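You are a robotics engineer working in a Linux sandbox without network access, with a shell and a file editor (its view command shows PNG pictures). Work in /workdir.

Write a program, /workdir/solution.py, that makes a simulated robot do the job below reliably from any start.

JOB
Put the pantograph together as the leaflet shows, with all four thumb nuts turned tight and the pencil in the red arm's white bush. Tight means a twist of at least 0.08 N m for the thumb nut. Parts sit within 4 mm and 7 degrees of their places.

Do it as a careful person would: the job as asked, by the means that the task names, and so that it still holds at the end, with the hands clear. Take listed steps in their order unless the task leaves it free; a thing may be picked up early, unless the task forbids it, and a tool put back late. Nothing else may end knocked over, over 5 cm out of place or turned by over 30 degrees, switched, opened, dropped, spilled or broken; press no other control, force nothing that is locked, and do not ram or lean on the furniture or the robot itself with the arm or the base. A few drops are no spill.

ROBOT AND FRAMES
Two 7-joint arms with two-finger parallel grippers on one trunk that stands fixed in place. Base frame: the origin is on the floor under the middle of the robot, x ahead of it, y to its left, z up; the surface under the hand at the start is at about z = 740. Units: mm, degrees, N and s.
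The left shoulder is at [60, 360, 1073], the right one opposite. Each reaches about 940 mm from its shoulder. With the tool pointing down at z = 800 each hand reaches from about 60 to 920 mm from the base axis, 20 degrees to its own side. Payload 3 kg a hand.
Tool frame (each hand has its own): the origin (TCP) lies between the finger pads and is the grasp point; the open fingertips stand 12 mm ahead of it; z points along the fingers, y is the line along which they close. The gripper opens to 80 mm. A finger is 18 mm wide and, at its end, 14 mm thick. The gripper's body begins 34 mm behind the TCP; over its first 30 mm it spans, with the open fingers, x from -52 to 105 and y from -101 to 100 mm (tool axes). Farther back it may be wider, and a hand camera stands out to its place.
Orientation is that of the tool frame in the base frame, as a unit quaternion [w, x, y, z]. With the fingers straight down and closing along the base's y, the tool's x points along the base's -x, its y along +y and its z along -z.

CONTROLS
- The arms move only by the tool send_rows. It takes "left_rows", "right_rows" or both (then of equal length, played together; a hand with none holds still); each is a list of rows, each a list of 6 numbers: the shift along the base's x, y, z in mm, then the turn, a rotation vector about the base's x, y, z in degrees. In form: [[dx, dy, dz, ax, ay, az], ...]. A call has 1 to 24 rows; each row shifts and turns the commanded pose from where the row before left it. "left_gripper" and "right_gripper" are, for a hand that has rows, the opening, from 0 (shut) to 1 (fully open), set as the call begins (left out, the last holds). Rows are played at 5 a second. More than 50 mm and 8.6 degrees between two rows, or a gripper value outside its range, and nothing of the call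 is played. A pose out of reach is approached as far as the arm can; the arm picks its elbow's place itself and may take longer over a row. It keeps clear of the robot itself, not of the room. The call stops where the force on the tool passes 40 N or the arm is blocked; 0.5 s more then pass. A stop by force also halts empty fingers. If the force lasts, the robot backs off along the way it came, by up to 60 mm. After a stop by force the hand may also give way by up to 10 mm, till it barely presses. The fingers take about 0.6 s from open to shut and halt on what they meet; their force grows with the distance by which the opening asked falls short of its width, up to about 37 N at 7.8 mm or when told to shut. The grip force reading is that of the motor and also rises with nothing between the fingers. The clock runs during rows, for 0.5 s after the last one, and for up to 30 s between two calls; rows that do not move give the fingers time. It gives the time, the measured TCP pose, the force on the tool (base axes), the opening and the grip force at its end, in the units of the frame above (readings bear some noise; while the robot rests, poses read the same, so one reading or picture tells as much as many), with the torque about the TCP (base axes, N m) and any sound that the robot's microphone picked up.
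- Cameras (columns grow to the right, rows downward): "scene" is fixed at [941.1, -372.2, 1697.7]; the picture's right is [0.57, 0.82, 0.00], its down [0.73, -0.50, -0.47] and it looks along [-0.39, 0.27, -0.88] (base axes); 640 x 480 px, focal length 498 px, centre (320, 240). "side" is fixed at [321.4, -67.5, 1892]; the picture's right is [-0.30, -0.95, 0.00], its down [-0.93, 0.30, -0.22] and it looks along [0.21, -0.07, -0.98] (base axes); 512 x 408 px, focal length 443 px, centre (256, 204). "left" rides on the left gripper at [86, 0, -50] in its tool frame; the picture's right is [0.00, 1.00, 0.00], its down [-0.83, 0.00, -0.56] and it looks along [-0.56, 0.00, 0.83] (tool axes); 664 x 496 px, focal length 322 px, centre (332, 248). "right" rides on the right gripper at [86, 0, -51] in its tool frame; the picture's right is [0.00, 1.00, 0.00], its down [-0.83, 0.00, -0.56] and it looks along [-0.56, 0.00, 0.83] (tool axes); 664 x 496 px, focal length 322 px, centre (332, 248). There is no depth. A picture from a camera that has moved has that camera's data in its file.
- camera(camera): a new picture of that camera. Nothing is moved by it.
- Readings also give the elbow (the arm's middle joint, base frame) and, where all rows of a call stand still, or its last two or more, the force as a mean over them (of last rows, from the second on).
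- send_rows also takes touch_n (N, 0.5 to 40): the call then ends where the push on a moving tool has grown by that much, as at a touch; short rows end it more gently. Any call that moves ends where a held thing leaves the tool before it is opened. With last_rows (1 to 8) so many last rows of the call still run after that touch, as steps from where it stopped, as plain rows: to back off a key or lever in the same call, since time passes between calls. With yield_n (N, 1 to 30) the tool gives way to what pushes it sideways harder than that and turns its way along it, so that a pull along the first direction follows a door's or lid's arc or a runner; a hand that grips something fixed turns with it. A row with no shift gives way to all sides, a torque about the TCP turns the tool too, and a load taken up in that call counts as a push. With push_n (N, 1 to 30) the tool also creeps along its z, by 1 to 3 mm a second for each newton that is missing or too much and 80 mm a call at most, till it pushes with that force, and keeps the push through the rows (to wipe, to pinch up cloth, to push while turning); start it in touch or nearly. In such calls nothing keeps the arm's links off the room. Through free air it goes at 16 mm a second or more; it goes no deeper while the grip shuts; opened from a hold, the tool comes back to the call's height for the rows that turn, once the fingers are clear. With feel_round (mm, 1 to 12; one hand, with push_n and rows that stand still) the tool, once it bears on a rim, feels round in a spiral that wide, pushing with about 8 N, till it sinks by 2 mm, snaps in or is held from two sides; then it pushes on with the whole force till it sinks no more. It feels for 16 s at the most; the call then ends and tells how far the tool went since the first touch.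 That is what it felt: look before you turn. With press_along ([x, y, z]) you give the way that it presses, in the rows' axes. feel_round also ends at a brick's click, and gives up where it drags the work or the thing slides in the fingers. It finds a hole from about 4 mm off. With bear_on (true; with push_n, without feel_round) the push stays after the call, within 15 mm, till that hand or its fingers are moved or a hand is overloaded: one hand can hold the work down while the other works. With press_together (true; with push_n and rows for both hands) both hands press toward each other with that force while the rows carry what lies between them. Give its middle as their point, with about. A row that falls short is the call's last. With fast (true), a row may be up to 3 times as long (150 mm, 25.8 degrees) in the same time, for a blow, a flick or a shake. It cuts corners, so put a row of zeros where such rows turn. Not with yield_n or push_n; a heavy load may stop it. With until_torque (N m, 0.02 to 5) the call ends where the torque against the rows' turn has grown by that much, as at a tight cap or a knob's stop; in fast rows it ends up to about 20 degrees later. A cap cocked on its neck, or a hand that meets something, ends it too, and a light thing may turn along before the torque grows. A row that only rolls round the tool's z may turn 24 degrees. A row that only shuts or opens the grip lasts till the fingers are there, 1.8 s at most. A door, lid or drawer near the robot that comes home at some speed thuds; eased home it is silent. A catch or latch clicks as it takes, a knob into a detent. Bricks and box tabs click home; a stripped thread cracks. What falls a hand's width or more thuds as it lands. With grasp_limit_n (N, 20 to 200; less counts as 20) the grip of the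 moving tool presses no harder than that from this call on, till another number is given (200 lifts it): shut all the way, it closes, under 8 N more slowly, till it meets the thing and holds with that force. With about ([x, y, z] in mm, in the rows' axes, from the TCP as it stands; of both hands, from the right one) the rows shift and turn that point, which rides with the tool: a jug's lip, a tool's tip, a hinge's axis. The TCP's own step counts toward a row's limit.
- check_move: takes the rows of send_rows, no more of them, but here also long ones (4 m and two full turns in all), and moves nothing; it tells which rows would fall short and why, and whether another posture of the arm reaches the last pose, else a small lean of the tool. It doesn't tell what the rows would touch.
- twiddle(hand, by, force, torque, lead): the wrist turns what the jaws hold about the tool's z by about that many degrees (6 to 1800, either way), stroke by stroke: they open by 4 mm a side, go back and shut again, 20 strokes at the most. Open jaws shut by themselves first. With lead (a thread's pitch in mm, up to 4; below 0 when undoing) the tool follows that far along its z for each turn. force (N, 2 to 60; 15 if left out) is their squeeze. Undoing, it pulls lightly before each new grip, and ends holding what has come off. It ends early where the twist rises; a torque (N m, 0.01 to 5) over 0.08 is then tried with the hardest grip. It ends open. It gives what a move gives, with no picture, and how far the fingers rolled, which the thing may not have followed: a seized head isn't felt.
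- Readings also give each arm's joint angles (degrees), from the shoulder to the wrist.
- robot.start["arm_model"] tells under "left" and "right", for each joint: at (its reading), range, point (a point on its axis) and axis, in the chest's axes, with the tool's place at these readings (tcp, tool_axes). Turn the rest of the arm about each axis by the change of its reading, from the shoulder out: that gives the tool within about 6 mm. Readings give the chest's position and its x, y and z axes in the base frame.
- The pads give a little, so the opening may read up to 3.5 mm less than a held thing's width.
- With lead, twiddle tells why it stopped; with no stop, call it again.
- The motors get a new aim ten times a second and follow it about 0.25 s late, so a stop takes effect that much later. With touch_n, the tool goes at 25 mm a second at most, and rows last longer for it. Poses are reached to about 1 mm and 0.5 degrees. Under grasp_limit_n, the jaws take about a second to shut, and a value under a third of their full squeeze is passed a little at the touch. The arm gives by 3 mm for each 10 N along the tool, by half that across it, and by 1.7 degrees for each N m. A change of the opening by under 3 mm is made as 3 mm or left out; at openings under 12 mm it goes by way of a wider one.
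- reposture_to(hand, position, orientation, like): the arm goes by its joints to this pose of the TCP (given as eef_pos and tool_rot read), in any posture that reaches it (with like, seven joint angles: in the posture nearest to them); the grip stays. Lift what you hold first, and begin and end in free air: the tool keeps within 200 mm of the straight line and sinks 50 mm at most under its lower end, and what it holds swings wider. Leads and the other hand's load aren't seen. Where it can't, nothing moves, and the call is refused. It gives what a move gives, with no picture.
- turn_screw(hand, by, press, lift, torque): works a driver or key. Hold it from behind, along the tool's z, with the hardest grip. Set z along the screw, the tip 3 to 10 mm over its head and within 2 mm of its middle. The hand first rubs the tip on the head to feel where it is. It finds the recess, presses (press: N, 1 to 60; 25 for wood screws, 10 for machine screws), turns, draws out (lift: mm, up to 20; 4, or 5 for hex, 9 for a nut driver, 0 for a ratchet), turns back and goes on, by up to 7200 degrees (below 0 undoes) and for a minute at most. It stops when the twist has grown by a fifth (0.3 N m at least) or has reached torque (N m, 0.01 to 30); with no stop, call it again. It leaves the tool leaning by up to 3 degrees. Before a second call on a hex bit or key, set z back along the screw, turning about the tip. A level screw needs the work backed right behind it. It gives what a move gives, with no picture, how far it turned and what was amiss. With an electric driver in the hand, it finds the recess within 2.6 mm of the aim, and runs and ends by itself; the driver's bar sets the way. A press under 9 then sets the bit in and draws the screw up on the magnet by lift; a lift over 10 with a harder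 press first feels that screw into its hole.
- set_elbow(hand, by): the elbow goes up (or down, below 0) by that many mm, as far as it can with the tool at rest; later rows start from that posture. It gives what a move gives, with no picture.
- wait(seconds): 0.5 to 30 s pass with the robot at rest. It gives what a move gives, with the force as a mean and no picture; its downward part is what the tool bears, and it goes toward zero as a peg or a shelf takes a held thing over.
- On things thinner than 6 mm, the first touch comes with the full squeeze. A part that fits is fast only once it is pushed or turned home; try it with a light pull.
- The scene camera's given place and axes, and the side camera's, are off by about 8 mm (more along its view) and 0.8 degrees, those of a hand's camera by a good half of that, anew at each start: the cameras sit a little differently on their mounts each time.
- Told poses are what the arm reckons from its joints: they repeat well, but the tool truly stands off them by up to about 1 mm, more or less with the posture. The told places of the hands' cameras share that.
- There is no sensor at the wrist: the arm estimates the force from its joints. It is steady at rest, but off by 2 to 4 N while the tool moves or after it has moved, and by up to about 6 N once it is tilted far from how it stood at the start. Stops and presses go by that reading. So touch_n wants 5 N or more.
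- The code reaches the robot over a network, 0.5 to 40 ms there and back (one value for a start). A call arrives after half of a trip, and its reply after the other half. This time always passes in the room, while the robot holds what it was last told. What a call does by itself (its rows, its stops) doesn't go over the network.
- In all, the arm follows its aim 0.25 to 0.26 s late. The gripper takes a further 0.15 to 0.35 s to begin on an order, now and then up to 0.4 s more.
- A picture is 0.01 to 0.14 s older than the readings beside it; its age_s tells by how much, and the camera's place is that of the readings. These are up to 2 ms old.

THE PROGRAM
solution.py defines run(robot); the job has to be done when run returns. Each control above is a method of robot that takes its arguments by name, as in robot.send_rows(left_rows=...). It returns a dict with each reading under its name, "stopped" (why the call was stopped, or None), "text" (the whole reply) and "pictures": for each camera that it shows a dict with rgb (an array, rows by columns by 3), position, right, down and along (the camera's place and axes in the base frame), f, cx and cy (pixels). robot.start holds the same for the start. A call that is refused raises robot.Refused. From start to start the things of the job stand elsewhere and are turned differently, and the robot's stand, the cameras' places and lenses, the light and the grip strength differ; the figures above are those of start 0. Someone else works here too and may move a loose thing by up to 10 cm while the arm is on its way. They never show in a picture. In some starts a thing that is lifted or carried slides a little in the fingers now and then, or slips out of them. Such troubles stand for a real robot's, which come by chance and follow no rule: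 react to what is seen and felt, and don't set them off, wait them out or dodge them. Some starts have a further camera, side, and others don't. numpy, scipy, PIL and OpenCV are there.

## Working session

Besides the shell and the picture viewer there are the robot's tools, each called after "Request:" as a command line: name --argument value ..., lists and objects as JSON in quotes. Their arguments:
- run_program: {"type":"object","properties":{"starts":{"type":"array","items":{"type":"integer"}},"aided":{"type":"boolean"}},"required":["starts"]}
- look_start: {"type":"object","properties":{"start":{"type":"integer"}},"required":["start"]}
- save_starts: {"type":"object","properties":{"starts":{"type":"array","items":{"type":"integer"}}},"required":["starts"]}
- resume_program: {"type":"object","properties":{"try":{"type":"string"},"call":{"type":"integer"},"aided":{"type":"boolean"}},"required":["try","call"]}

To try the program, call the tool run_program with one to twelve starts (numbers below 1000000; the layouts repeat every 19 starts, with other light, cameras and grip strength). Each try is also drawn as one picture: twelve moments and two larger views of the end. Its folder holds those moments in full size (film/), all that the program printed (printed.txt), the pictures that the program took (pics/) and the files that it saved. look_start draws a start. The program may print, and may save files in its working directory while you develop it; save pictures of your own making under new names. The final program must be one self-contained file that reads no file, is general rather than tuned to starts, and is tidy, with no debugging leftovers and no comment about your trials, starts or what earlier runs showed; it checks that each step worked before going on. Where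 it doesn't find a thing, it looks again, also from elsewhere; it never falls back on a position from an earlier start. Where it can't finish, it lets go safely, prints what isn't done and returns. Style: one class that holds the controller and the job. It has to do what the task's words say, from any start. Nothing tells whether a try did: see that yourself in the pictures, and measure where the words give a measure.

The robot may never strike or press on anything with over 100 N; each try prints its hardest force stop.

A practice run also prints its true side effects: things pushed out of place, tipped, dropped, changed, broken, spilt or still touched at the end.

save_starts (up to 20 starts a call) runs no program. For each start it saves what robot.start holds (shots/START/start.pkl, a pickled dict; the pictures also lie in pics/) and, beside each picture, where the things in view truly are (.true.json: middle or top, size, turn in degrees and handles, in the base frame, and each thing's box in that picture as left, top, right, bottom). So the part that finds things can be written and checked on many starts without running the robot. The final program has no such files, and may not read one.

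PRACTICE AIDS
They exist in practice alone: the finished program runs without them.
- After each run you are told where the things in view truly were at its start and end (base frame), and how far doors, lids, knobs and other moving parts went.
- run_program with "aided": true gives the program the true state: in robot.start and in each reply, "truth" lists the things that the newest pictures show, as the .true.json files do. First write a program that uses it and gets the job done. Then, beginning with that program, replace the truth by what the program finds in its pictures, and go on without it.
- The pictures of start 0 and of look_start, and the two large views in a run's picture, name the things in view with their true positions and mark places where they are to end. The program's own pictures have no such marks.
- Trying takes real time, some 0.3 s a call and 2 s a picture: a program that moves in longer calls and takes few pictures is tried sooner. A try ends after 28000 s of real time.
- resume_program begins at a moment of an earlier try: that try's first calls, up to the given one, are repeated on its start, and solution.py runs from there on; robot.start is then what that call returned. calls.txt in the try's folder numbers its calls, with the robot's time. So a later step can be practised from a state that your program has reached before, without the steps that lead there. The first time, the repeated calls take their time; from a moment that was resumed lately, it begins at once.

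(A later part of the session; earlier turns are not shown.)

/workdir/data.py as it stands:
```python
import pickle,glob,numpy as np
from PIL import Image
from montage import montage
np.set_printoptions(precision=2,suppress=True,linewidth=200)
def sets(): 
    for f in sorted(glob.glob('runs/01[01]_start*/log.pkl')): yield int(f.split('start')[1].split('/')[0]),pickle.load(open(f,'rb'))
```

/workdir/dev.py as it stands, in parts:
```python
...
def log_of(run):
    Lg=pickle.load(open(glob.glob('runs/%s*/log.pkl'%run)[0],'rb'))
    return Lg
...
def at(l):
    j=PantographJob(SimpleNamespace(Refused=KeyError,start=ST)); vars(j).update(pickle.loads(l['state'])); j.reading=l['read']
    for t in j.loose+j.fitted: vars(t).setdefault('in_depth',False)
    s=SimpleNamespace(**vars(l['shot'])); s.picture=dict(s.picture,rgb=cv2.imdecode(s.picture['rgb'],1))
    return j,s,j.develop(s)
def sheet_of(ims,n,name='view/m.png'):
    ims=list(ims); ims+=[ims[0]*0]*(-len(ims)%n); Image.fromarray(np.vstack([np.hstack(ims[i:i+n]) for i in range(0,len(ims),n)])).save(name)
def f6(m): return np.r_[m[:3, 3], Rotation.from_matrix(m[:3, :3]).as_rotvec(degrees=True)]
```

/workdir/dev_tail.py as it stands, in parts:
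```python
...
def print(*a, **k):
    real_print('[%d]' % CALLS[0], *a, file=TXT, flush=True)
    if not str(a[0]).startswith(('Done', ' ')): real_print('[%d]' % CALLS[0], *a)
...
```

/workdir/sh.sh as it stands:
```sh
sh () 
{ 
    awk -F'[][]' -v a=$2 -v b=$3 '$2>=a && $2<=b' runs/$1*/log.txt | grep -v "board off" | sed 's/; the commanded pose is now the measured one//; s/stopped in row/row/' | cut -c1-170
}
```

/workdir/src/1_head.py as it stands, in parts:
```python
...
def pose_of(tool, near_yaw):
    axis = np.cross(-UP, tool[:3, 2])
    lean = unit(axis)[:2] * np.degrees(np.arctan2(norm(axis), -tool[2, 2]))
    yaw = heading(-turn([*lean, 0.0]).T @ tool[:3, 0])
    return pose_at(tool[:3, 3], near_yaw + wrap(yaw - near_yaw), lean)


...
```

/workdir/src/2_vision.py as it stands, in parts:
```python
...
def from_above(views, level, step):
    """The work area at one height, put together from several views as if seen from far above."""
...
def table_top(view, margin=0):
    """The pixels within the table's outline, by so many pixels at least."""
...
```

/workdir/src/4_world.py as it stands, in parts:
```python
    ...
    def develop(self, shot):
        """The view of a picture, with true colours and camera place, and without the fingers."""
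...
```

Request:
run_program --starts '[57,59,60,61,64,66,67,69,70,71,72,75]' --aided true

```text
start 57: the program ran to its end; ended at 36 s after 20 calls; force stops 1, the hardest at 40 N; side effects: none; picture: runs/015_start57/film.png
truly, at the start (base frame, mm): joint stud middle [747.0, -437.0, 763.0], turned -176.0 degrees; joint stud middle [628.0, -220.0, 763.0], turned -92.0 degrees; joint stud middle [475.0, -250.0, 763.0], turned -24.0 degrees; joint stud middle [383.0, -255.0, 763.0], turned -25.0 degrees; long plain arm middle [531.0, 375.0, 758.0], turned -1.0 degrees; short arm middle [531.0, 331.0, 758.0], turned -1.0 degrees; short arm middle [530.0, 243.0, 758.0], turned -1.0 degrees; long red arm middle [530.0, 287.0, 758.0], turned -1.0 degrees; weighted pencil middle [698.0, -79.0, 748.0], turned -153.0 degrees; thumb nut middle [417.0, -407.0, 747.0], turned 141.0 degrees; thumb nut middle [480.0, -430.0, 747.0], turned 163.0 degrees; thumb nut middle [524.0, -328.0, 747.0], turned -147.0 degrees; thumb nut middle [695.0, -278.0, 747.0], turned -57.0 degrees; stud holder middle [613.0, -345.0, 756.0], turned -90.0 degrees; leaflet middle [869.0, -76.0, 873.0], turned -91.0 degrees; arm rest middle [530.0, 309.0, 747.0], turned -91.0 degrees
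truly, at the end (base frame, mm): joint stud middle [747.0, -437.0, 763.0], turned -176.0 degrees; joint stud middle [628.0, -220.0, 763.0], turned -92.0 degrees; joint stud middle [475.0, -250.0, 763.0], turned -24.0 degrees; joint stud middle [383.0, -255.0, 763.0], turned -25.0 degrees; long plain arm middle [531.0, 375.0, 758.0], turned -1.0 degrees; short arm middle [531.0, 331.0, 758.0], turned -1.0 degrees; short arm middle [530.0, 243.0, 758.0], turned -1.0 degrees; long red arm middle [530.0, 287.0, 758.0], turned -1.0 degrees; weighted pencil middle [698.0, -79.0, 748.0], turned -153.0 degrees; thumb nut middle [417.0, -407.0, 747.0], turned 141.0 degrees; thumb nut middle [480.0, -430.0, 747.0], turned 163.0 degrees; thumb nut middle [524.0, -328.0, 747.0], turned -147.0 degrees; thumb nut middle [695.0, -278.0, 747.0], turned -57.0 degrees; arm rest middle [530.0, 309.0, 747.0], turned -91.0 degrees; stud holder middle [613.0, -345.0, 756.0], turned -90.0 degrees
[20] Nothing is done: the left hand was stopped on its way
[20] pictures 9 calls 20 real 58

start 59: the program ran to its end; ended at 1917 s after 745 calls; force stops 0; side effects: none; picture: runs/015_start59/film.png
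truly, at the start (base frame, mm): joint stud middle [464.0, -41.0, 763.0], turned 106.0 degrees; joint stud middle [757.0, -95.0, 763.0], turned 32.0 degrees; joint stud middle [868.0, -244.0, 763.0], turned 122.0 degrees; joint stud middle [656.0, -295.0, 763.0], turned -100.0 degrees; long plain arm middle [720.0, 516.0, 758.0], turned -22.0 degrees; short arm middle [704.0, 475.0, 758.0], turned -22.0 degrees; short arm middle [671.0, 393.0, 758.0], turned -22.0 degrees; long red arm middle [687.0, 434.0, 758.0], turned -22.0 degrees; weighted pencil middle [657.0, -103.0, 748.0], turned -66.0 degrees; thumb nut middle [577.0, -314.0, 747.0], turned -155.0 degrees; thumb nut middle [482.0, -213.0, 747.0], turned 48.0 degrees; thumb nut middle [528.0, -111.0, 747.0], turned 174.0 degrees; thumb nut middle [604.0, -168.0, 747.0], turned 180.0 degrees; stud holder middle [713.0, -195.0, 756.0], turned -90.0 degrees; leaflet middle [926.0, 61.0, 873.0], turned -92.0 degrees; arm rest middle [696.0, 454.0, 747.0], turned -112.0 degrees
truly, at the end (base frame, mm): joint stud middle [760.0, 130.0, 768.0], turned 90.0 degrees; joint stud middle [687.0, 55.0, 768.0], turned 0.0 degrees; joint stud middle [613.0, 130.0, 768.0], turned 90.0 degrees; joint stud middle [687.0, 205.0, 768.0], turned -90.0 degrees; long plain arm middle [686.0, 205.0, 770.0], turned -45.0 degrees; short arm middle [687.0, 352.0, 749.0], turned -5.0 degrees; short arm middle [646.0, 134.0, 757.0], turned -102.0 degrees; long red arm middle [635.0, 82.0, 764.0], turned 170.0 degrees; weighted pencil middle [657.0, -103.0, 748.0], turned -66.0 degrees; thumb nut middle [577.0, -314.0, 747.0], turned -155.0 degrees; thumb nut middle [482.0, -213.0, 747.0], turned 48.0 degrees; thumb nut middle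 [528.0, -111.0, 747.0], turned 174.0 degrees; thumb nut middle [604.0, -168.0, 747.0], turned 180.0 degrees; arm rest middle [693.0, 455.0, 747.0], turned -112.0 degrees
[78] DROP stud [648.1 158.4 848.8]
[80] the stud in the left pocket: the stud slipped out of the fingers
[141] DROP stud [694.4  41.6 835.4]
[143] the stud in the right pocket: the stud slipped out of the fingers
[181] REPOSTURE [-31.0, -4.1, -2.8, 141.5, 0.1, 42.6, -34.1] None
[209] DROP plain arm [703.  349.2 834.5]
[211] the long plain arm: the plain arm slipped out of the fingers
[243] DROP short arm [685.1 336.9 833.6]
[245] the lower short arm: the short arm slipped out of the fingers
[290] DROP red arm [699.9 341.5 826. ]
[292] the red arm: the red arm slipped out of the fingers
[303] the red arm: the fingers met something beside the red arm
[333] the upper short arm: no short arm can be gripped
[364] the upper short arm: no short arm can be gripped
[409] the upper short arm: no short arm can be gripped
[458] the upper short arm: the fingers did not close on the short arm
[573] the upper short arm: the fingers did not close on the short arm
[630] REPOSTURE [-33.9, -4.0, 0.0, 141.1, 0.2, 42.9, -34.1] None
[635] the upper short arm: no short arm can be gripped
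[651] the upper short arm: no short arm can be gripped
[741] DROP short arm [648.4 140.5 843.3]
[743] the upper short arm: the short arm slipped out of the fingers
[745] Not done: the upper short arm
[745] Not done: the thumb nut on the far stud
[745] Not done: the thumb nut on the left stud
[745] Not done: the thumb nut on the right stud
[745] Not done: the thumb nut on the near stud
[745] Not done: the pencil in the bush
[745] pictures 239 calls 745 real 2434

start 60: the program ran to its end; ended at 1400 s after 470 calls; force stops 0; side effects: none; picture: runs/015_start60/film.png
truly, at the start (base frame, mm): joint stud middle [594.0, -158.0, 763.0], turned 131.0 degrees; joint stud middle [310.0, -352.0, 763.0], turned -147.0 degrees; joint stud middle [626.0, -291.0, 763.0], turned 142.0 degrees; joint stud middle [319.0, -158.0, 763.0], turned 44.0 degrees; long plain arm middle [557.0, 491.0, 758.0], turned -32.0 degrees; short arm middle [534.0, 454.0, 758.0], turned -32.0 degrees; short arm middle [488.0, 379.0, 758.0], turned -32.0 degrees; long red arm middle [511.0, 416.0, 758.0], turned -32.0 degrees; weighted pencil middle [321.0, -409.0, 748.0], turned 104.0 degrees; thumb nut middle [367.0, -329.0, 747.0], turned -62.0 degrees; thumb nut middle [289.0, -273.0, 747.0], turned -170.0 degrees; thumb nut middle [602.0, 51.0, 747.0], turned -90.0 degrees; thumb nut middle [415.0, -170.0, 747.0], turned 136.0 degrees; stud holder middle [513.0, -245.0, 756.0], turned -90.0 degrees; leaflet middle [773.0, 47.0, 873.0], turned -96.0 degrees; arm rest middle [522.0, 435.0, 747.0], turned -122.0 degrees
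truly, at the end (base frame, mm): joint stud middle [486.0, 155.0, 768.0], turned 90.0 degrees; joint stud middle [413.0, 80.0, 768.0], turned 180.0 degrees; joint stud middle [560.0, 80.0, 768.0], turned 180.0 degrees; joint stud middle [486.0, 5.0, 768.0], turned 0.0 degrees; long plain arm middle [521.0, 296.0, 758.0], turned -30.0 degrees; short arm middle [450.0, 43.0, 769.0], turned -45.0 degrees; short arm middle [464.0, 77.0, 763.0], turned -50.0 degrees; long red arm middle [486.0, 155.0, 770.0], turned -46.0 degrees; weighted pencil middle [321.0, -409.0, 748.0], turned 104.0 degrees; thumb nut middle [367.0, -329.0, 747.0], turned -62.0 degrees; thumb nut middle [289.0, -273.0, 747.0], turned -170.0 degrees; thumb nut middle [602.0, 51.0, 747.0], turned -90.0 degrees; thumb nut middle [415.0, -170.0, 747.0], turned 136.0 degrees; arm rest middle [522.0, 435.0, 747.0], turned -122.0 degrees; stud holder middle [513.0, -245.0, 756.0], turned -90.0 degrees
[112] DROP plain arm [516.  293.9 832.6]
[114] the long plain arm: the plain arm slipped out of the fingers
[165] DROP short arm [453.8  67.1 832.2]
[167] the lower short arm: the short arm slipped out of the fingers
[337] the red arm: no red arm was found
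[469] the red arm: no red arm was found
[470] Not done: the red arm
[470] Not done: the upper short arm
[470] Not done: the thumb nut on the far stud
[470] Not done: the thumb nut on the left stud
[470] Not done: the thumb nut on the right stud
[470] Not done: the thumb nut on the near stud
[470] Not done: the pencil in the bush
[470] pictures 164 calls 470 real 1966

start 61: the program ran to its end; ended at 35 s after 20 calls; force stops 1, the hardest at 40 N; side effects: none; picture: runs/015_start61/film.png
truly, at the start (base frame, mm): joint stud middle [488.0, -318.0, 763.0], turned 16.0 degrees; joint stud middle [583.0, -479.0, 763.0], turned -60.0 degrees; joint stud middle [458.0, -451.0, 763.0], turned 26.0 degrees; joint stud middle [342.0, -352.0, 763.0], turned -87.0 degrees; long plain arm middle [578.0, 367.0, 758.0], turned -22.0 degrees; short arm middle [561.0, 327.0, 758.0], turned -22.0 degrees; short arm middle [527.0, 245.0, 758.0], turned -22.0 degrees; long red arm middle [544.0, 286.0, 758.0], turned -22.0 degrees; weighted pencil middle [512.0, -224.0, 748.0], turned -122.0 degrees; thumb nut middle [411.0, -367.0, 747.0], turned -88.0 degrees; thumb nut middle [415.0, -290.0, 747.0], turned 96.0 degrees; thumb nut middle [344.0, -436.0, 747.0], turned -75.0 degrees; thumb nut middle [392.0, -238.0, 747.0], turned 74.0 degrees; leaflet middle [772.0, -66.0, 873.0], turned -86.0 degrees; stud holder middle [563.0, -345.0, 756.0], turned -90.0 degrees; arm rest middle [552.0, 306.0, 747.0], turned -112.0 degrees
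truly, at the end (base frame, mm): joint stud middle [488.0, -318.0, 763.0], turned 16.0 degrees; joint stud middle [583.0, -479.0, 763.0], turned -60.0 degrees; joint stud middle [458.0, -451.0, 763.0], turned 26.0 degrees; joint stud middle [342.0, -352.0, 763.0], turned -87.0 degrees; long plain arm middle [578.0, 367.0, 758.0], turned -22.0 degrees; short arm middle [561.0, 327.0, 758.0], turned -22.0 degrees; short arm middle [527.0, 245.0, 758.0], turned -22.0 degrees; long red arm middle [544.0, 286.0, 758.0], turned -22.0 degrees; weighted pencil middle [512.0, -224.0, 748.0], turned -122.0 degrees; thumb nut middle [411.0, -367.0, 747.0], turned -88.0 degrees; thumb nut middle [415.0, -290.0, 747.0], turned 96.0 degrees; thumb nut middle [344.0, -436.0, 747.0], turned -75.0 degrees; thumb nut middle [392.0, -238.0, 747.0], turned 74.0 degrees; stud holder middle [563.0, -345.0, 756.0], turned -90.0 degrees; arm rest middle [552.0, 306.0, 747.0], turned -112.0 degrees
[20] Nothing is done: the left hand was stopped on its way
[20] pictures 9 calls 20 real 46

start 64: the program ran to its end; ended at 1155 s after 418 calls; force stops 0; side effects: none; picture: runs/015_start64/film.png
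truly, at the start (base frame, mm): joint stud middle [697.0, -104.0, 763.0], turned 116.0 degrees; joint stud middle [378.0, -97.0, 763.0], turned 53.0 degrees; joint stud middle [702.0, -319.0, 763.0], turned -173.0 degrees; joint stud middle [464.0, -218.0, 763.0], turned -76.0 degrees; long plain arm middle [565.0, 514.0, 758.0], turned -2.0 degrees; short arm middle [563.0, 470.0, 758.0], turned -2.0 degrees; short arm middle [560.0, 382.0, 758.0], turned -2.0 degrees; long red arm middle [562.0, 426.0, 758.0], turned -2.0 degrees; weighted pencil middle [575.0, -366.0, 748.0], turned -179.0 degrees; thumb nut middle [523.0, -184.0, 747.0], turned 141.0 degrees; thumb nut middle [514.0, -112.0, 747.0], turned -42.0 degrees; thumb nut middle [693.0, -6.0, 747.0], turned 14.0 degrees; thumb nut middle [450.0, -106.0, 747.0], turned 60.0 degrees; stud holder middle [613.0, -195.0, 756.0], turned -90.0 degrees; leaflet middle [826.0, 123.0, 873.0], turned -91.0 degrees; arm rest middle [563.0, 448.0, 747.0], turned -92.0 degrees
truly, at the end (base frame, mm): joint stud middle [513.0, 130.0, 768.0], turned 90.0 degrees; joint stud middle [660.0, 130.0, 768.0], turned 90.0 degrees; joint stud middle [586.0, 205.0, 768.0], turned -90.0 degrees; long plain arm middle [586.0, 205.0, 770.0], turned -46.0 degrees; short arm middle [564.0, 470.0, 758.0], turned -2.0 degrees; short arm middle [549.0, 93.0, 769.0], turned -46.0 degrees; long red arm middle [575.0, 177.0, 778.0], turned -79.0 degrees; weighted pencil middle [575.0, -366.0, 748.0], turned -179.0 degrees; thumb nut middle [523.0, -184.0, 747.0], turned 141.0 degrees; thumb nut middle [514.0, -112.0, 747.0], turned -42.0 degrees; thumb nut middle [693.0, -6.0, 747.0], turned 14.0 degrees; thumb nut middle [450.0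, -106.0, 747.0], turned 60.0 degrees; arm rest middle [563.0, 448.0, 747.0], turned -92.0 degrees
[116] DROP plain arm [586.8 215.5 833.8]
[118] the long plain arm: the plain arm slipped out of the fingers
[129] the long plain arm: the plain arm slipped out of the fingers
[182] the red arm: the fingers met something beside the red arm
[191] the red arm: the fingers met something beside the red arm
[205] the red arm: the fingers met something beside the red arm
[219] the red arm: the fingers met something beside the red arm
[235] DROP red arm [576.2 233.4 834.3]
[237] the red arm: the red arm slipped out of the fingers
[417] the red arm: no red arm was found
[418] Not done: the red arm
[418] Not done: the upper short arm
[418] Not done: the thumb nut on the far stud
[418] Not done: the thumb nut on the left stud
[418] Not done: the thumb nut on the right stud
[418] Not done: the thumb nut on the near stud
[418] Not done: the pencil in the bush
[418] pictures 135 calls 418 real 1605

start 66: the program ran to its end; ended at 930 s after 517 calls; force stops 1, the hardest at 40 N; side effects: none; picture: runs/015_start66/film.png
truly, at the start (base frame, mm): joint stud middle [543.0, -202.0, 763.0], turned -62.0 degrees; joint stud middle [417.0, -115.0, 763.0], turned 133.0 degrees; joint stud middle [411.0, -202.0, 763.0], turned -26.0 degrees; joint stud middle [716.0, -450.0, 763.0], turned 70.0 degrees; long plain arm middle [632.0, 420.0, 758.0], turned -27.0 degrees; short arm middle [612.0, 380.0, 758.0], turned -27.0 degrees; short arm middle [573.0, 302.0, 758.0], turned -27.0 degrees; long red arm middle [593.0, 341.0, 758.0], turned -27.0 degrees; weighted pencil middle [789.0, -363.0, 748.0], turned -154.0 degrees; thumb nut middle [509.0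, -455.0, 747.0], turned -107.0 degrees; thumb nut middle [714.0, -194.0, 747.0], turned -105.0 degrees; thumb nut middle [515.0, -259.0, 747.0], turned -47.0 degrees; thumb nut middle [468.0, -390.0, 747.0], turned -134.0 degrees; stud holder middle [663.0, -295.0, 756.0], turned -90.0 degrees
truly, at the end (base frame, mm): joint stud middle [636.0, -45.0, 768.0], turned -90.0 degrees; joint stud middle [563.0, 30.0, 768.0], turned 90.0 degrees; joint stud middle [710.0, 30.0, 768.0], turned 0.0 degrees; joint stud middle [637.0, 105.0, 768.0], turned 90.0 degrees; long plain arm middle [637.0, 106.0, 770.0], turned -46.0 degrees; short arm middle [600.0, -7.0, 769.0], turned -45.0 degrees; short arm middle [600.0, 67.0, 777.0], turned -134.0 degrees; long red arm middle [636.0, -46.0, 777.0], turned -134.0 degrees; weighted pencil middle [563.0, -121.0, 784.0], turned 172.0 degrees; thumb nut middle [636.0, -45.0, 793.0], turned -48.0 degrees; thumb nut middle [563.0, 30.0, 793.0], turned -61.0 degrees; thumb nut middle [710.0, 30.0, 793.0], turned 0.0 degrees; thumb nut middle [637.0, 105.0, 793.0], turned -74.0 degrees; arm rest middle [604.0, 360.0, 747.0], turned -117.0 degrees; stud holder middle [663.0, -295.0, 756.0], turned -90.0 degrees
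[116] DROP plain arm [633.5 172.1 833.9]
[118] the long plain arm: the plain arm slipped out of the fingers
[155] DROP short arm [597.7  -6.4 817.4]
[157] the lower short arm: the short arm slipped out of the fingers
[214] the red arm: the fingers met something beside the red arm
[234] DROP red arm [627.5  76.5 828.3]
[236] the red arm: the red arm slipped out of the fingers
[270] DROP short arm [596.4  75.6 833.6]
[272] the upper short arm: the short arm slipped out of the fingers
[319] DROP nut [696.6  14.  824.7]
[321] the thumb nut on the far stud: the nut slipped out of the fingers
[431] DROP pencil [454.   -5.4 884.3]
[433] the pencil in the bush: the pencil slipped out of the fingers
[437] REPOSTURE [-32.0, -3.7, -1.6, 141.0, 0.1, 42.8, -33.6] None
[443] the pencil in the bush: no pencil can be gripped
[447] the pencil in the bush: no pencil can be gripped
[454] the pencil in the bush: no pencil can be gripped
[517] REPOSTURE [-32.6, -4.1, -0.9, 141.6, -0.1, 42.1, -33.0] None
[517] pictures 88 calls 517 real 1080

start 67: the program ran to its end; ended at 700 s after 396 calls; force stops 0; side effects: none; picture: runs/015_start67/film.png
truly, at the start (base frame, mm): joint stud middle [578.0, -112.0, 763.0], turned 152.0 degrees; joint stud middle [822.0, -179.0, 763.0], turned 28.0 degrees; joint stud middle [467.0, -140.0, 763.0], turned 107.0 degrees; joint stud middle [715.0, -91.0, 763.0], turned -156.0 degrees; long plain arm middle [486.0, 479.0, 758.0], turned -9.0 degrees; short arm middle [479.0, 435.0, 758.0], turned -9.0 degrees; short arm middle [465.0, 349.0, 758.0], turned -9.0 degrees; long red arm middle [472.0, 392.0, 758.0], turned -9.0 degrees; weighted pencil middle [525.0, -148.0, 748.0], turned 140.0 degrees; thumb nut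 middle [422.0, 123.0, 747.0], turned 155.0 degrees; thumb nut middle [528.0, -93.0, 747.0], turned 32.0 degrees; thumb nut middle [729.0, -298.0, 747.0], turned -77.0 degrees; thumb nut middle [514.0, -261.0, 747.0], turned -92.0 degrees; stud holder middle [663.0, -195.0, 756.0], turned -90.0 degrees; arm rest middle [475.0, 414.0, 747.0], turned -99.0 degrees; leaflet middle [847.0, 88.0, 873.0], turned -92.0 degrees
truly, at the end (base frame, mm): joint stud middle [637.0, 205.0, 768.0], turned 180.0 degrees; joint stud middle [563.0, 130.0, 768.0], turned 0.0 degrees; joint stud middle [710.0, 130.0, 768.0], turned -180.0 degrees; joint stud middle [637.0, 55.0, 768.0], turned 180.0 degrees; long plain arm middle [637.0, 205.0, 770.0], turned -46.0 degrees; short arm middle [599.0, 93.0, 769.0], turned -45.0 degrees; short arm middle [600.0, 167.0, 777.0], turned 45.0 degrees; long red arm middle [636.0, 56.0, 777.0], turned -135.0 degrees; weighted pencil middle [563.0, -19.0, 784.0], turned 173.0 degrees; thumb nut middle [710.0, 130.0, 793.0], turned -177.0 degrees; thumb nut middle [637.0, 205.0, 793.0], turned 31.0 degrees; thumb nut middle [637.0, 55.0, 793.0], turned 52.0 degrees; thumb nut middle [563.0, 130.0, 793.0], turned 48.0 degrees; arm rest middle [475.0, 414.0, 747.0], turned -99.0 degrees
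[166] the red arm: the fingers met something beside the red arm
[175] the red arm: the fingers met something beside the red arm
[191] DROP red arm [614.6 166.1 833.3]
[193] the red arm: the red arm slipped out of the fingers
[292] DROP nut [660.1 -35.3 821.3]
[294] the thumb nut on the right stud: the nut slipped out of the fingers
[325] DROP nut [555.8  66.6 826.4]
[327] the thumb nut on the near stud: the nut slipped out of the fingers
[396] REPOSTURE [-31.7, -4.3, -2.2, 141.5, -0.1, 42.8, -34.3] None
[396] pictures 72 calls 396 real 846

start 69: the program ran to its end; ended at 995 s after 565 calls; force stops 0; side effects: none; picture: runs/015_start69/film.png
truly, at the start (base frame, mm): joint stud middle [391.0, -106.0, 763.0], turned -23.0 degrees; joint stud middle [699.0, -117.0, 763.0], turned 96.0 degrees; joint stud middle [413.0, -152.0, 763.0], turned 167.0 degrees; joint stud middle [367.0, -180.0, 763.0], turned 167.0 degrees; long plain arm middle [668.0, 498.0, 758.0], turned -32.0 degrees; short arm middle [645.0, 460.0, 758.0], turned -32.0 degrees; short arm middle [598.0, 386.0, 758.0], turned -32.0 degrees; long red arm middle [621.0, 423.0, 758.0], turned -32.0 degrees; weighted pencil middle [511.0, -270.0, 748.0], turned -123.0 degrees; thumb nut middle [512.0, -122.0, 747.0], turned -132.0 degrees; thumb nut middle [500.0, -328.0, 747.0], turned -87.0 degrees; thumb nut middle [804.0, -158.0, 747.0], turned 73.0 degrees; thumb nut middle [457.0, -235.0, 747.0], turned 9.0 degrees; stud holder middle [613.0, -195.0, 756.0], turned -90.0 degrees; leaflet middle [862.0, 104.0, 873.0], turned -81.0 degrees; arm rest middle [633.0, 442.0, 747.0], turned -122.0 degrees
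truly, at the end (base frame, mm): joint stud middle [513.0, 130.0, 768.0], turned 0.0 degrees; joint stud middle [586.0, 55.0, 768.0], turned 90.0 degrees; joint stud middle [682.0, 158.0, 777.0], turned 161.0 degrees; joint stud middle [586.0, 205.0, 768.0], turned 180.0 degrees; long plain arm middle [598.0, 219.0, 774.0], turned -36.0 degrees; short arm middle [550.0, 92.0, 769.0], turned -45.0 degrees; short arm middle [508.0, 181.0, 769.0], turned -84.0 degrees; long red arm middle [585.0, 116.0, 780.0], turned -157.0 degrees; weighted pencil middle [525.0, 4.0, 762.0], turned 152.0 degrees; thumb nut middle [682.0, 158.0, 802.0], turned -177.0 degrees; thumb nut middle [586.0, 55.0, 793.0], turned -13.0 degrees; thumb nut middle [513.0, 130.0, 793.0], turned 148.0 degrees; thumb nut middle [586.0, 205.0, 793.0], turned 3.0 degrees; arm rest middle [633.0, 442.0, 747.0], turned -122.0 degrees
[39] DROP stud [582.9  39.3 833.2]
[41] the stud in the far pocket: the stud slipped out of the fingers
[160] the red arm: the fingers met something beside the red arm
[173] the red arm: the fingers met something beside the red arm
[244] DROP nut [571.9 149.5 824. ]
[246] the thumb nut on the left stud: the nut slipped out of the fingers
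[263] the thumb nut on the left stud: the nut slipped out of the fingers
[318] the thumb nut on the near stud: the fingers did not close on the nut
[382] the pencil in the bush: the pencil is not seen in its place
[385] REPOSTURE [-29.4, -4.1, -4.2, 141.7, -1.2, 41.9, -32.8] None
[441] the pencil in the bush: the pencil is not seen in its place
[476] the pencil in the bush: the pencil is not seen in its place
[479] REPOSTURE [-31.8, -4.1, -2.0, 141.5, -0.6, 42.7, -33.2] None
[530] REPOSTURE [-33.0, -4.1, -0.9, 141.6, 0.4, 42.1, -33.9] None
[545] the pencil in the bush: the pencil is not seen in its place
[549] the pencil in the bush: no pencil can be gripped
[552] REPOSTURE [-28.8, -4.1, -4.9, 141.5, -0.6, 42.5, -33.3] None
[556] the pencil in the bush: no pencil can be gripped
[560] the pencil in the bush: no pencil can be gripped
[564] the pencil in the bush: no pencil can be gripped
[565] Not done: the pencil in the bush
[565] pictures 113 calls 565 real 1204

start 70: the program ran to its end; ended at 35 s after 20 calls; force stops 1, the hardest at 40 N; side effects: none; picture: runs/015_start70/film.png
truly, at the start (base frame, mm): joint stud middle [709.0, -38.0, 763.0], turned -21.0 degrees; joint stud middle [771.0, -379.0, 763.0], turned -55.0 degrees; joint stud middle [666.0, -237.0, 763.0], turned -84.0 degrees; joint stud middle [605.0, -236.0, 763.0], turned -119.0 degrees; long plain arm middle [606.0, 349.0, 758.0], turned 15.0 degrees; short arm middle [617.0, 306.0, 758.0], turned 15.0 degrees; short arm middle [640.0, 221.0, 758.0], turned 15.0 degrees; long red arm middle [629.0, 264.0, 758.0], turned 15.0 degrees; weighted pencil middle [504.0, -268.0, 748.0], turned -121.0 degrees; thumb nut middle [513.0, -369.0, 747.0], turned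 18.0 degrees; thumb nut middle [518.0, -420.0, 747.0], turned -45.0 degrees; thumb nut middle [443.0, -317.0, 747.0], turned 106.0 degrees; thumb nut middle [559.0, -476.0, 747.0], turned -104.0 degrees; stud holder middle [613.0, -345.0, 756.0], turned -90.0 degrees; leaflet middle [865.0, -104.0, 873.0], turned -93.0 degrees; arm rest middle [623.0, 285.0, 747.0], turned -75.0 degrees
truly, at the end (base frame, mm): joint stud middle [709.0, -38.0, 763.0], turned -21.0 degrees; joint stud middle [771.0, -379.0, 763.0], turned -55.0 degrees; joint stud middle [666.0, -237.0, 763.0], turned -84.0 degrees; joint stud middle [605.0, -236.0, 763.0], turned -119.0 degrees; long plain arm middle [606.0, 349.0, 758.0], turned 15.0 degrees; short arm middle [617.0, 306.0, 758.0], turned 15.0 degrees; short arm middle [640.0, 221.0, 758.0], turned 15.0 degrees; long red arm middle [629.0, 264.0, 758.0], turned 15.0 degrees; weighted pencil middle [504.0, -268.0, 748.0], turned -121.0 degrees; thumb nut middle [513.0, -369.0, 747.0], turned 18.0 degrees; thumb nut middle [518.0, -420.0, 747.0], turned -45.0 degrees; thumb nut middle [443.0, -317.0, 747.0], turned 106.0 degrees; thumb nut middle [559.0, -476.0, 747.0], turned -104.0 degrees; stud holder middle [613.0, -345.0, 756.0], turned -90.0 degrees; arm rest middle [623.0, 285.0, 747.0], turned -75.0 degrees
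[20] Nothing is done: the left hand was stopped on its way
[20] pictures 9 calls 20 real 47

start 71: the program ran to its end; ended at 758 s after 428 calls; force stops 0; side effects: none; picture: runs/015_start71/film.png
truly, at the start (base frame, mm): joint stud middle [498.0, -335.0, 763.0], turned -54.0 degrees; joint stud middle [797.0, -284.0, 763.0], turned 14.0 degrees; joint stud middle [604.0, -403.0, 763.0], turned -26.0 degrees; joint stud middle [687.0, -412.0, 763.0], turned -138.0 degrees; long plain arm middle [532.0, 449.0, 758.0], turned -22.0 degrees; short arm middle [515.0, 409.0, 758.0], turned -22.0 degrees; short arm middle [482.0, 327.0, 758.0], turned -22.0 degrees; long red arm middle [499.0, 368.0, 758.0], turned -22.0 degrees; weighted pencil middle [642.0, -140.0, 748.0], turned -83.0 degrees; thumb nut middle [755.0, -192.0, 747.0], turned 174.0 degrees; thumb nut middle [562.0, -305.0, 747.0], turned 90.0 degrees; thumb nut middle [726.0, -133.0, 747.0], turned 157.0 degrees; thumb nut middle [523.0, -186.0, 747.0], turned -116.0 degrees; stud holder middle [663.0, -245.0, 756.0], turned -90.0 degrees; arm rest middle [507.0, 388.0, 747.0], turned -112.0 degrees
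truly, at the end (base frame, mm): joint stud middle [637.0, 5.0, 768.0], turned -90.0 degrees; joint stud middle [710.0, 80.0, 768.0], turned 0.0 degrees; joint stud middle [637.0, 155.0, 768.0], turned 0.0 degrees; joint stud middle [563.0, 81.0, 768.0], turned -90.0 degrees; long plain arm middle [637.0, 156.0, 770.0], turned -46.0 degrees; short arm middle [599.0, 117.0, 777.0], turned 46.0 degrees; short arm middle [599.0, 44.0, 769.0], turned -45.0 degrees; long red arm middle [636.0, 5.0, 777.0], turned -134.0 degrees; weighted pencil middle [562.0, -71.0, 784.0], turned -6.0 degrees; thumb nut middle [563.0, 81.0, 793.0], turned -162.0 degrees; thumb nut middle [637.0, 155.0, 793.0], turned 134.0 degrees; thumb nut middle [637.0, 5.0, 793.0], turned 166.0 degrees; thumb nut middle [710.0, 80.0, 793.0], turned -116.0 degrees; arm rest middle [507.0, 388.0, 747.0], turned -112.0 degrees
[112] DROP plain arm [585.5 298.8 833.3]
[114] the long plain arm: the plain arm slipped out of the fingers
[147] DROP short arm [527.2 217.9 832.8]
[149] the lower short arm: the short arm slipped out of the fingers
[180] the red arm: the fingers met something beside the red arm
[189] the red arm: the fingers met something beside the red arm
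[243] DROP nut [597.9 -78.4 824.8]
[245] the thumb nut on the far stud: the nut slipped out of the fingers
[301] DROP nut [ 722.1 -136.9  824.9]
[303] the thumb nut on the right stud: the nut slipped out of the fingers
[336] DROP nut [496.7 -13.3 805.2]
[338] the thumb nut on the near stud: the nut slipped out of the fingers
[392] REPOSTURE [-30.1, -4.0, -3.6, 141.4, -0.8, 42.7, -33.4] None
[428] pictures 80 calls 428 real 913

start 72: the program ran to its end; ended at 37 s after 20 calls; force stops 1, the hardest at 40 N; side effects: none; picture: runs/015_start72/film.png
truly, at the start (base frame, mm): joint stud middle [403.0, -239.0, 763.0], turned 85.0 degrees; joint stud middle [463.0, -261.0, 763.0], turned -161.0 degrees; joint stud middle [482.0, -494.0, 763.0], turned -21.0 degrees; joint stud middle [530.0, -242.0, 763.0], turned -107.0 degrees; long plain arm middle [631.0, 331.0, 758.0], turned -24.0 degrees; short arm middle [613.0, 290.0, 758.0], turned -24.0 degrees; short arm middle [578.0, 210.0, 758.0], turned -24.0 degrees; long red arm middle [595.0, 250.0, 758.0], turned -24.0 degrees; weighted pencil middle [330.0, -283.0, 748.0], turned 0.0 degrees; thumb nut middle [324.0, -413.0, 747.0], turned 108.0 degrees; thumb nut middle [353.0, -353.0, 747.0], turned 135.0 degrees; thumb nut middle [735.0, -376.0, 747.0], turned -95.0 degrees; thumb nut middle [445.0, -389.0, 747.0], turned -171.0 degrees; stud holder middle [563.0, -345.0, 756.0], turned -90.0 degrees
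truly, at the end (base frame, mm): joint stud middle [403.0, -239.0, 763.0], turned 85.0 degrees; joint stud middle [463.0, -261.0, 763.0], turned -161.0 degrees; joint stud middle [482.0, -494.0, 763.0], turned -21.0 degrees; joint stud middle [530.0, -242.0, 763.0], turned -107.0 degrees; long plain arm middle [631.0, 331.0, 758.0], turned -24.0 degrees; short arm middle [613.0, 290.0, 758.0], turned -24.0 degrees; short arm middle [578.0, 210.0, 758.0], turned -24.0 degrees; long red arm middle [595.0, 250.0, 758.0], turned -24.0 degrees; weighted pencil middle [330.0, -283.0, 748.0], turned 0.0 degrees; thumb nut middle [324.0, -413.0, 747.0], turned 108.0 degrees; thumb nut middle [353.0, -353.0, 747.0], turned 135.0 degrees; thumb nut middle [735.0, -376.0, 747.0], turned -95.0 degrees; thumb nut middle [445.0, -389.0, 747.0], turned -171.0 degrees; stud holder middle [563.0, -345.0, 756.0], turned -90.0 degrees; arm rest middle [604.0, 270.0, 747.0], turned -114.0 degrees
[20] Nothing is done: the left hand was stopped on its way
[20] pictures 9 calls 20 real 58

start 75: the program ran to its end; ended at 635 s after 334 calls; force stops 2, the hardest at 45 N; side effects: none; picture: runs/015_start75/film.png
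truly, at the start (base frame, mm): joint stud middle [374.0, -201.0, 763.0], turned -157.0 degrees; joint stud middle [450.0, -269.0, 763.0], turned -29.0 degrees; joint stud middle [664.0, -66.0, 763.0], turned 91.0 degrees; joint stud middle [336.0, -308.0, 763.0], turned 30.0 degrees; long plain arm middle [436.0, 542.0, 758.0], turned 16.0 degrees; short arm middle [449.0, 500.0, 758.0], turned 16.0 degrees; short arm middle [473.0, 415.0, 758.0], turned 16.0 degrees; long red arm middle [461.0, 457.0, 758.0], turned 16.0 degrees; weighted pencil middle [332.0, -117.0, 748.0], turned 157.0 degrees; thumb nut middle [578.0, -347.0, 747.0], turned 99.0 degrees; thumb nut middle [707.0, -153.0, 747.0], turned 18.0 degrees; thumb nut middle [460.0, -133.0, 747.0], turned 153.0 degrees; thumb nut middle [317.0, 102.0, 747.0], turned -132.0 degrees; leaflet middle [820.0, 201.0, 873.0], turned -79.0 degrees; stud holder middle [563.0, -195.0, 756.0], turned -90.0 degrees; arm rest middle [455.0, 479.0, 747.0], turned -74.0 degrees
truly, at the end (base frame, mm): joint stud middle [610.0, 130.0, 768.0], turned -180.0 degrees; joint stud middle [463.0, 130.0, 768.0], turned 0.0 degrees; joint stud middle [537.0, 55.0, 768.0], turned 90.0 degrees; joint stud middle [536.0, 205.0, 768.0], turned 0.0 degrees; long plain arm middle [536.0, 204.0, 770.0], turned -46.0 degrees; short arm middle [500.0, 93.0, 769.0], turned -45.0 degrees; short arm middle [497.0, 204.0, 757.0], turned -44.0 degrees; long red arm middle [536.0, 55.0, 777.0], turned -135.0 degrees; weighted pencil middle [332.0, -117.0, 748.0], turned 157.0 degrees; thumb nut middle [578.0, -347.0, 747.0], turned 99.0 degrees; thumb nut middle [707.0, -153.0, 747.0], turned 18.0 degrees; thumb nut middle [460.0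, -133.0, 747.0], turned 153.0 degrees; thumb nut middle [317.0, 102.0, 747.0], turned -132.0 degrees; arm rest middle [453.0, 481.0, 747.0], turned -74.0 degrees
[79] DROP stud [536.6  54.7 831.7]
[81] the stud in the right pocket: the stud slipped out of the fingers
[157] DROP short arm [490.1 199.9 833.3]
[159] the lower short arm: the short arm slipped out of the fingers
[190] the red arm: the fingers met something beside the red arm
[205] the red arm: the red arm slipped out of the fingers
[220] the red arm: the fingers met something beside the red arm
[239] the red arm: the red arm slipped out of the fingers
[254] the red arm: the fingers did not close on the red arm
[266] the red arm: the fingers met something beside the red arm
[303] the upper short arm: no short arm can be gripped
[308] the upper short arm: no short arm can be gripped
[312] the upper short arm: no short arm can be gripped
[316] the upper short arm: no short arm can be gripped
[320] the upper short arm: no short arm can be gripped
[324] the upper short arm: no short arm can be gripped
[328] the upper short arm: no short arm can be gripped
[332] the upper short arm: no short arm can be gripped
[334] Not done: the upper short arm
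[334] Not done: the thumb nut on the far stud
[334] Not done: the thumb nut on the left stud
[334] Not done: the thumb nut on the right stud
[334] Not done: the thumb nut on the near stud
[334] Not done: the pencil in the bush
[334] pictures 73 calls 334 real 799
```

```bash
cd /workdir; ls runs/015_start57/film; tail -5 runs/015_start57/calls.txt; cat runs/015_start57/log.txt | cut -c1-200; python - <<'E'
from dev import *
for l in log_of('015_start57'): print(l['call'],l['shot'].hand,f6(l['shot'].tool)[:3],pose_of(l['shot'].tool,0)[3:],l['read']['left_joint angles'],l['read']['right_eef_pos'])
E
```

```text
00_0s.png
01_0s.png
02_6s.png
03_6s.png
04_17s.png
05_17s.png
06_23s.png
07_23s.png
08_36s.png
09_36s.png
10_36s.png
11_36s.png
16 25.6 s send_rows
17 25.6 s camera
18 27.8 s send_rows
19 27.9 s camera
20 35.8 s send_rows
[20]   36s STOP stopped in row 22 (left hand): the force on the tool passed its limit at 40 N (the readings are from after the stop); the commanded pose is now the measured one
[20] Nothing is done: the left hand was stopped on its way
[20] pictures 9 calls 20 real 58
2 right [ 658.8  -360.82 1084.83] [0.08 0.11 0.27] [20.8, 24.6, 7.7, 83.3, -3.4, 72.3, 28.8] [659.7, -360.9, 1084.6]
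4 right [ 508.92 -329.16 1085.8 ] [-0.07 19.5  -0.25] [20.8, 24.7, 7.7, 83.2, -3.4, 72.3, 28.8] [509.8, -329.4, 1085.8]
6 left [ 560.37   60.9  1085.08] [-0.02 11.88  0.14] [20.0, 12.0, 10.0, 99.4, 4.0, 79.1, 28.9] [510.0, -329.2, 1085.4]
8 left [ 660.31  360.69 1085.11] [ 0.17 -0.01  0.09] [3.0, 8.4, -3.1, 105.7, 0.4, 65.9, -0.2] [510.0, -329.1, 1085.5]
10 left [ 510.97  329.58 1085.74] [-0.07 19.9   0.1 ] [4.7, -4.9, -1.2, 119.5, 1.2, 85.2, 3.2] [509.8, -329.3, 1085.7]
13 left [509.15 -12.36 884.89] [ 0.12 -0.06  0.16] [24.3, 21.8, 15.7, 119.9, -9.2, 39.4, 46.1] [450.9, -620.6, 960.1]
15 left [530.51   8.27 889.07] [  3.94   3.11 -50.29] [15.6, 24.6, 22.5, 114.8, -14.1, 48.1, -3.7] [450.9, -620.5, 960.1]
17 left [575.87 -12.55 888.16] [ 0.33 27.97  0.1 ] [19.0, 43.3, 16.9, 81.9, 3.5, 79.9, 32.6] [450.9, -620.6, 960.1]
19 left [529.33 -31.69 888.7 ] [-3.56  3.5  45.07] [31.4, 24.8, 8.0, 113.4, 2.5, 42.5, 81.8] [450.8, -620.6, 960.1]
```

View /workdir/runs/015_start57/film/09_36s.png

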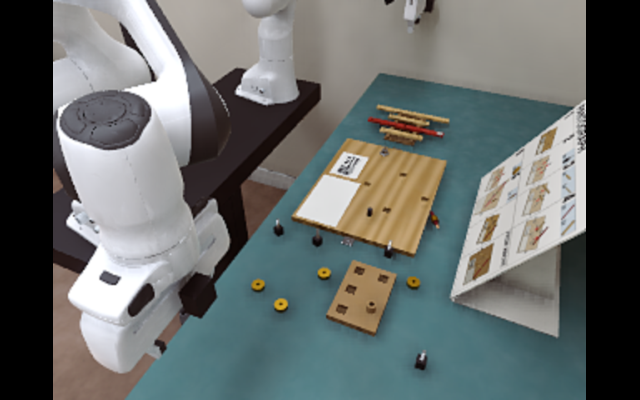

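```bash
cd /workdir && cat > t19.py <<'E'
from dev import *
import dev
ims=[]
for run in ('015_start57','015_start75','015_start66','013_start1'):
    Lg=log_of(run); j,_,_=at(Lg[8]); vs=[j.develop(at(l)[1]) for l in Lg[:9]]
    dev.WORK_AREA=((0,-1000),(1300,1100))
    a=from_above(vs[:5],740,5); im=np.clip(a.rgb*1.2,0,255).astype(np.uint8).copy()
    t=table_top(a); ys=np.nonzero(t.any(1))[0]; xs=np.nonzero(t.any(0))[0]
    print(run,j.board[:2,3],'y',1100-5*ys[[0,-1]],'x',5*xs[[0,-1]])
    ims.append(im)
sheet_of(ims,4)
E
python t19.py
```

```text
015_start57 [512.5 -12.5] y [ 670 -705] x [ 335 1065]
015_start75 [462.5 132.5] y [ 815 -550] x [ 290 1015]
015_start66 [565.  30.] y [ 725 -645] x [ 390 1125]
013_start1 [410.  182.5] y [ 870 -510] x [290 970]
```

View /workdir/view/m.png

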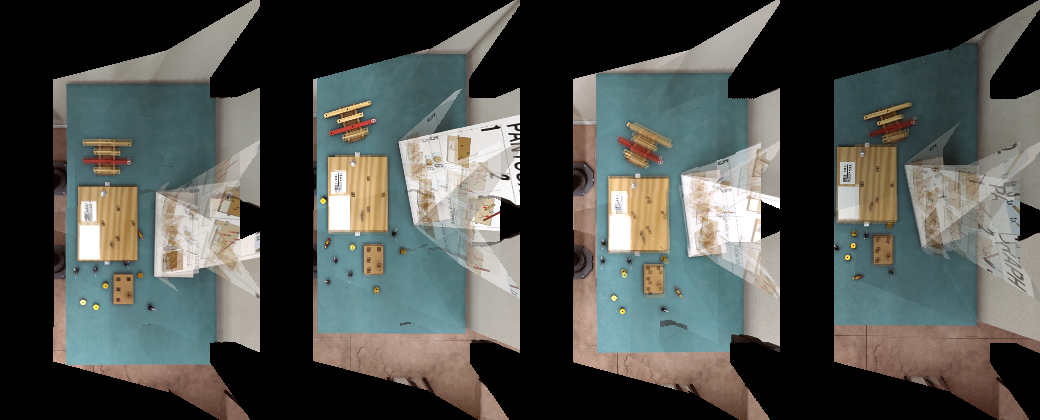

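```bash
cd /workdir && source sh.sh; sh 015_start69 100 240 | cut -c1-150; python - <<'E'
from dev import *
for l in log_of('015_start69'):
    if 100<l['call']<240: print(l['call'],l['why'][-3],[(t['name'][:9],np.round(t['centre']).astype(int).tolist(),round(t['yaw']),round(t['tilt'])) for t in l['truth'] if ('stud' in t['name'] and 'joint' in t['name'] and t['centre'][0]>640) or 'plain' in t['name']])
E
```

```text
[100]   185s in place True [-0.1 -0.2  0.8 -0.2 -0.2  0.1] 0.61
[100] Done: the stud in the right pocket
[105]   199s grasp stud left [ 392.6 -107.6  763.7    0.    -0.   -23.3] fit w 16.0 27.0 cost 4.2 score 0.81 J3 26
[107]   205s lowered, left 0.6 [-0.8 -0.2  0.2  0.1 -0. ] F [-0.2, 2.2, -0.1] 
[108]   206s closed 15.4 22.6
[111]   210s grip change [-0.2  0.1 -0.4  0.1  0.5 -0. ] score 0.49 open 15.4
[117]   218s lowered, left 2.4 [0.2 0.3 0.2 0.  0.1] F [-0.1, 0.7, -0.9] row 12 (left 
[120]   221s in place True [-0.7 -0.1  0.7 -0.4  0.1  0.1] 0.63
[120] Done: the stud in the near pocket
[122]   225s grasp plain arm left [669.2 497.4 763.4   0.   -0.  -32.2] fit w 18.0 29.0 cost 3.9 score 0.88 J3 17
[124]   229s lowered, left -0.6 [ 0.4 -0.9  0.   0.1 -0.3] F [0.5, 1.6, -0.1] 
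[125]   230s closed 17.1 23.2
[128]   235s grip change [-0.4  0.1  0.4  0.  -0.2 -0.1] score 0.53 open 17.1
[134]   244s lowered, left 0.9 [ 0.2 -0.3  0.1  0.3 -0.2] F [-0.3, 1.6, -0.5] 
[137]   247s in place True [-0.2  0.4  1.7 -0.1 -0.1  0.1] 0.53
[137] Done: the long plain arm
[139]   250s grasp short arm left [646.2 459.6 762.7   0.   -0.  -32.2] fit w 18.0 29.0 cost 3.1 score 0.91 J3 17
[141]   254s lowered, left -0.3 [-0.3  0.   0.4  0.  -0. ] F [-0.1, 1.1, 1.0] 
[142]   256s closed 17.5 23.1
[145]   260s grip change [-0.   0.1  0.4  0.1 -0.4  0.1] score 0.47 open 17.5
[149]   269s lowered, left 2.3 [ 0.7 -0.6 -0.3 -0.2  0. ] F [-0.6, 1.2, -0.4] row 24 (left 
[152]   272s in place True [-1.2  0.3  0.8 -0.2 -0.2  0.1] 0.49
[152] Done: the lower short arm
[154]   276s grasp red arm left [643.8 409.4 763.2   0.   -0.  -32.2] fit w 18.0 29.0 cost 5.6 score 0.89 J3 16
[160]   283s lowered, left 4.4 [-0.4 -0.1  0.1 -0.  -0.1] F [0.0, 1.3, -0.9] row 10 (left 
[160] the red arm: the fingers met something beside the red arm
[165]   290s FALLEN red arm [622.7 422.6 755.9   2.6  -0.7 -32.2] slant 3 score 0.91
[165]   290s LOOK red arm [622.6 422.7 759.2] ((15, -35), (15, 35)) True
[167]   301s grasp red arm left [601.2 436.  763.5   0.   -0.  -32.2] fit w 18.0 29.0 cost 5.7 score 0.88 J3 16
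[173]   309s lowered, left 4.2 [-0.1 -0.4 -0.3 -0.   0.1] F [-1.2, 0.9, 1.0] row 9 (left h
[173] the red arm: the fingers met something beside the red arm
[178]   316s FALLEN red arm [622.5 422.6 756.4   2.7  -0.5 -32.2] slant 3 score 0.91
[178]   316s LOOK red arm [622.4 422.8 759.5] ((15, -35), (15, 35)) True
[180]   328s grasp red arm left [575.8 452.  763.9   0.   -0.  -32.2] fit w 18.0 29.0 cost 10.9 score 0.88 J3 14
[186]   336s lowered, left 0.1 [-0.   0.2  0.   0.   0. ] F [-0.9, 0.6, 0.8] 
[187]   337s closed 17.1 22.9
[190]   342s grip change [-0.3  0.1  1.2 -0.1 -0.3  0.2] score 0.56 open 17.1
[196]   350s lowered, left 0.7 [ 0.4 -0.1 -0.1 -0.1  0.1] F [0.1, 1.5, -0.6] 
[199]   353s in place True [-0.1  0.9  1.2 -0.4 -0.1  0. ] 0.65
[199] Done: the red arm
[201]   357s grasp short arm left [599.2 385.3 762.6   0.   -0.  -32.2] fit w 18.0 29.0 cost 2.3 score 0.93 J3 15
[203]   361s lowered, left -0.7 [ 0.2 -0.4  0.1 -0.1  0.1] F [-0.5, 1.4, -1.0] 
[204]   362s closed 17.1 21.9
[207]   368s grip change [ 0.3  0.1  0.1 -0.  -0.2  0.1] score 0.47 open 17.1
[213]   378s lowered, left 2.2 [ 0.   0.3  0.1  0.1 -0.3] F [-0.2, 1.0, -0.2] row 19 (left 
[216]   380s in place True [-0.2 -0.6  0.   0.3  0.4 -0.4] 0.56
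[216] Done: the upper short arm
[218]   387s grasp nut left [ 513.2 -122.5  754.7    0.    -0.     0. ] fit w 24.8 35.8 cost 3.8 score 0.86 J3 14
[220]   392s lowered, left -0.0 [-0.1  0.   0.1  0.  -0. ] F [1.2, 0.7, -0.5] 
[221]   393s closed 24.1 23.5
[224]   397s grip change [ 0.1  0.1 -0.7 -0.  -0.4  0. ] score 0.71 open 24.1
[230]   404s lowered, left 3.1 [ 0.6 -0.5 -0.2  0.1  0.1] F [0.1, 1.7, 0.3] row 10 (left 
[233]   407s in place True [-0.2 -0.4  1.5  0.5 -0.6  0. ] 0.90
[233] Done: the thumb nut on the far stud
[235]   412s grasp nut left [ 458.1 -236.   754.7    0.    -0.    -0. ] fit w 24.8 35.8 cost 3.9 score 0.85 J3 15
105 inspect [('joint stu', [660, 130, 768], 180, 0), ('long plai', [668, 498, 758], -32, 0)]
111 bring_over [('joint stu', [660, 130, 768], 180, 0), ('long plai', [668, 498, 758], -32, 0)]
120 is_in_place [('joint stu', [660, 130, 768], 180, 0), ('long plai', [668, 498, 758], -32, 0)]
122 inspect [('joint stu', [660, 130, 768], 180, 0), ('long plai', [668, 498, 758], -32, 0)]
128 bring_over [('joint stu', [660, 130, 768], 180, 0), ('long plai', [586, 205, 807], -46, 0)]
137 is_in_place [('joint stu', [660, 130, 768], 180, 0), ('long plai', [587, 204, 770], -46, 0)]
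139 inspect [('joint stu', [660, 130, 768], 180, 0), ('long plai', [587, 204, 770], -46, 0)]
145 bring_over [('joint stu', [660, 130, 768], 180, 0), ('long plai', [587, 204, 770], -46, 0)]
152 is_in_place [('joint stu', [660, 130, 768], 180, 0), ('long plai', [587, 204, 770], -46, 0)]
154 inspect [('joint stu', [660, 130, 768], 180, 0), ('long plai', [587, 204, 770], -46, 0)]
163 look_for [('joint stu', [660, 130, 768], 180, 0), ('long plai', [587, 204, 770], -46, 0)]
165 look_for [('joint stu', [660, 130, 768], 180, 0), ('long plai', [587, 204, 770], -46, 0)]
167 inspect [('joint stu', [660, 130, 768], 180, 0), ('long plai', [587, 204, 770], -46, 0)]
176 look_for [('joint stu', [660, 130, 768], 180, 0), ('long plai', [587, 204, 770], -46, 0)]
178 look_for [('joint stu', [660, 130, 768], 180, 0), ('long plai', [587, 204, 770], -46, 0)]
180 inspect [('joint stu', [660, 130, 768], 180, 0), ('long plai', [587, 204, 770], -46, 0)]
190 bring_over [('joint stu', [660, 130, 768], 180, 0), ('long plai', [587, 204, 770], -46, 0)]
199 is_in_place [('joint stu', [660, 130, 768], 180, 0), ('long plai', [587, 204, 770], -46, 0)]
201 inspect [('joint stu', [660, 130, 768], 180, 0), ('long plai', [587, 204, 770], -46, 0)]
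207 bring_over [('joint stu', [660, 130, 768], 180, 0), ('long plai', [587, 204, 770], -46, 0)]
216 is_in_place [('joint stu', [660, 130, 768], 180, 0), ('long plai', [587, 204, 770], -46, 0)]
218 inspect [('joint stu', [660, 130, 768], 180, 0), ('long plai', [587, 204, 770], -46, 0)]
224 bring_over [('joint stu', [660, 130, 768], 180, 0), ('long plai', [587, 204, 770], -46, 0)]
233 is_in_place [('joint stu', [660, 130, 768], 180, 0), ('long plai', [587, 205, 770], -46, 0)]
235 inspect [('joint stu', [660, 130, 768], 180, 0), ('long plai', [587, 205, 770], -46, 0)]
```

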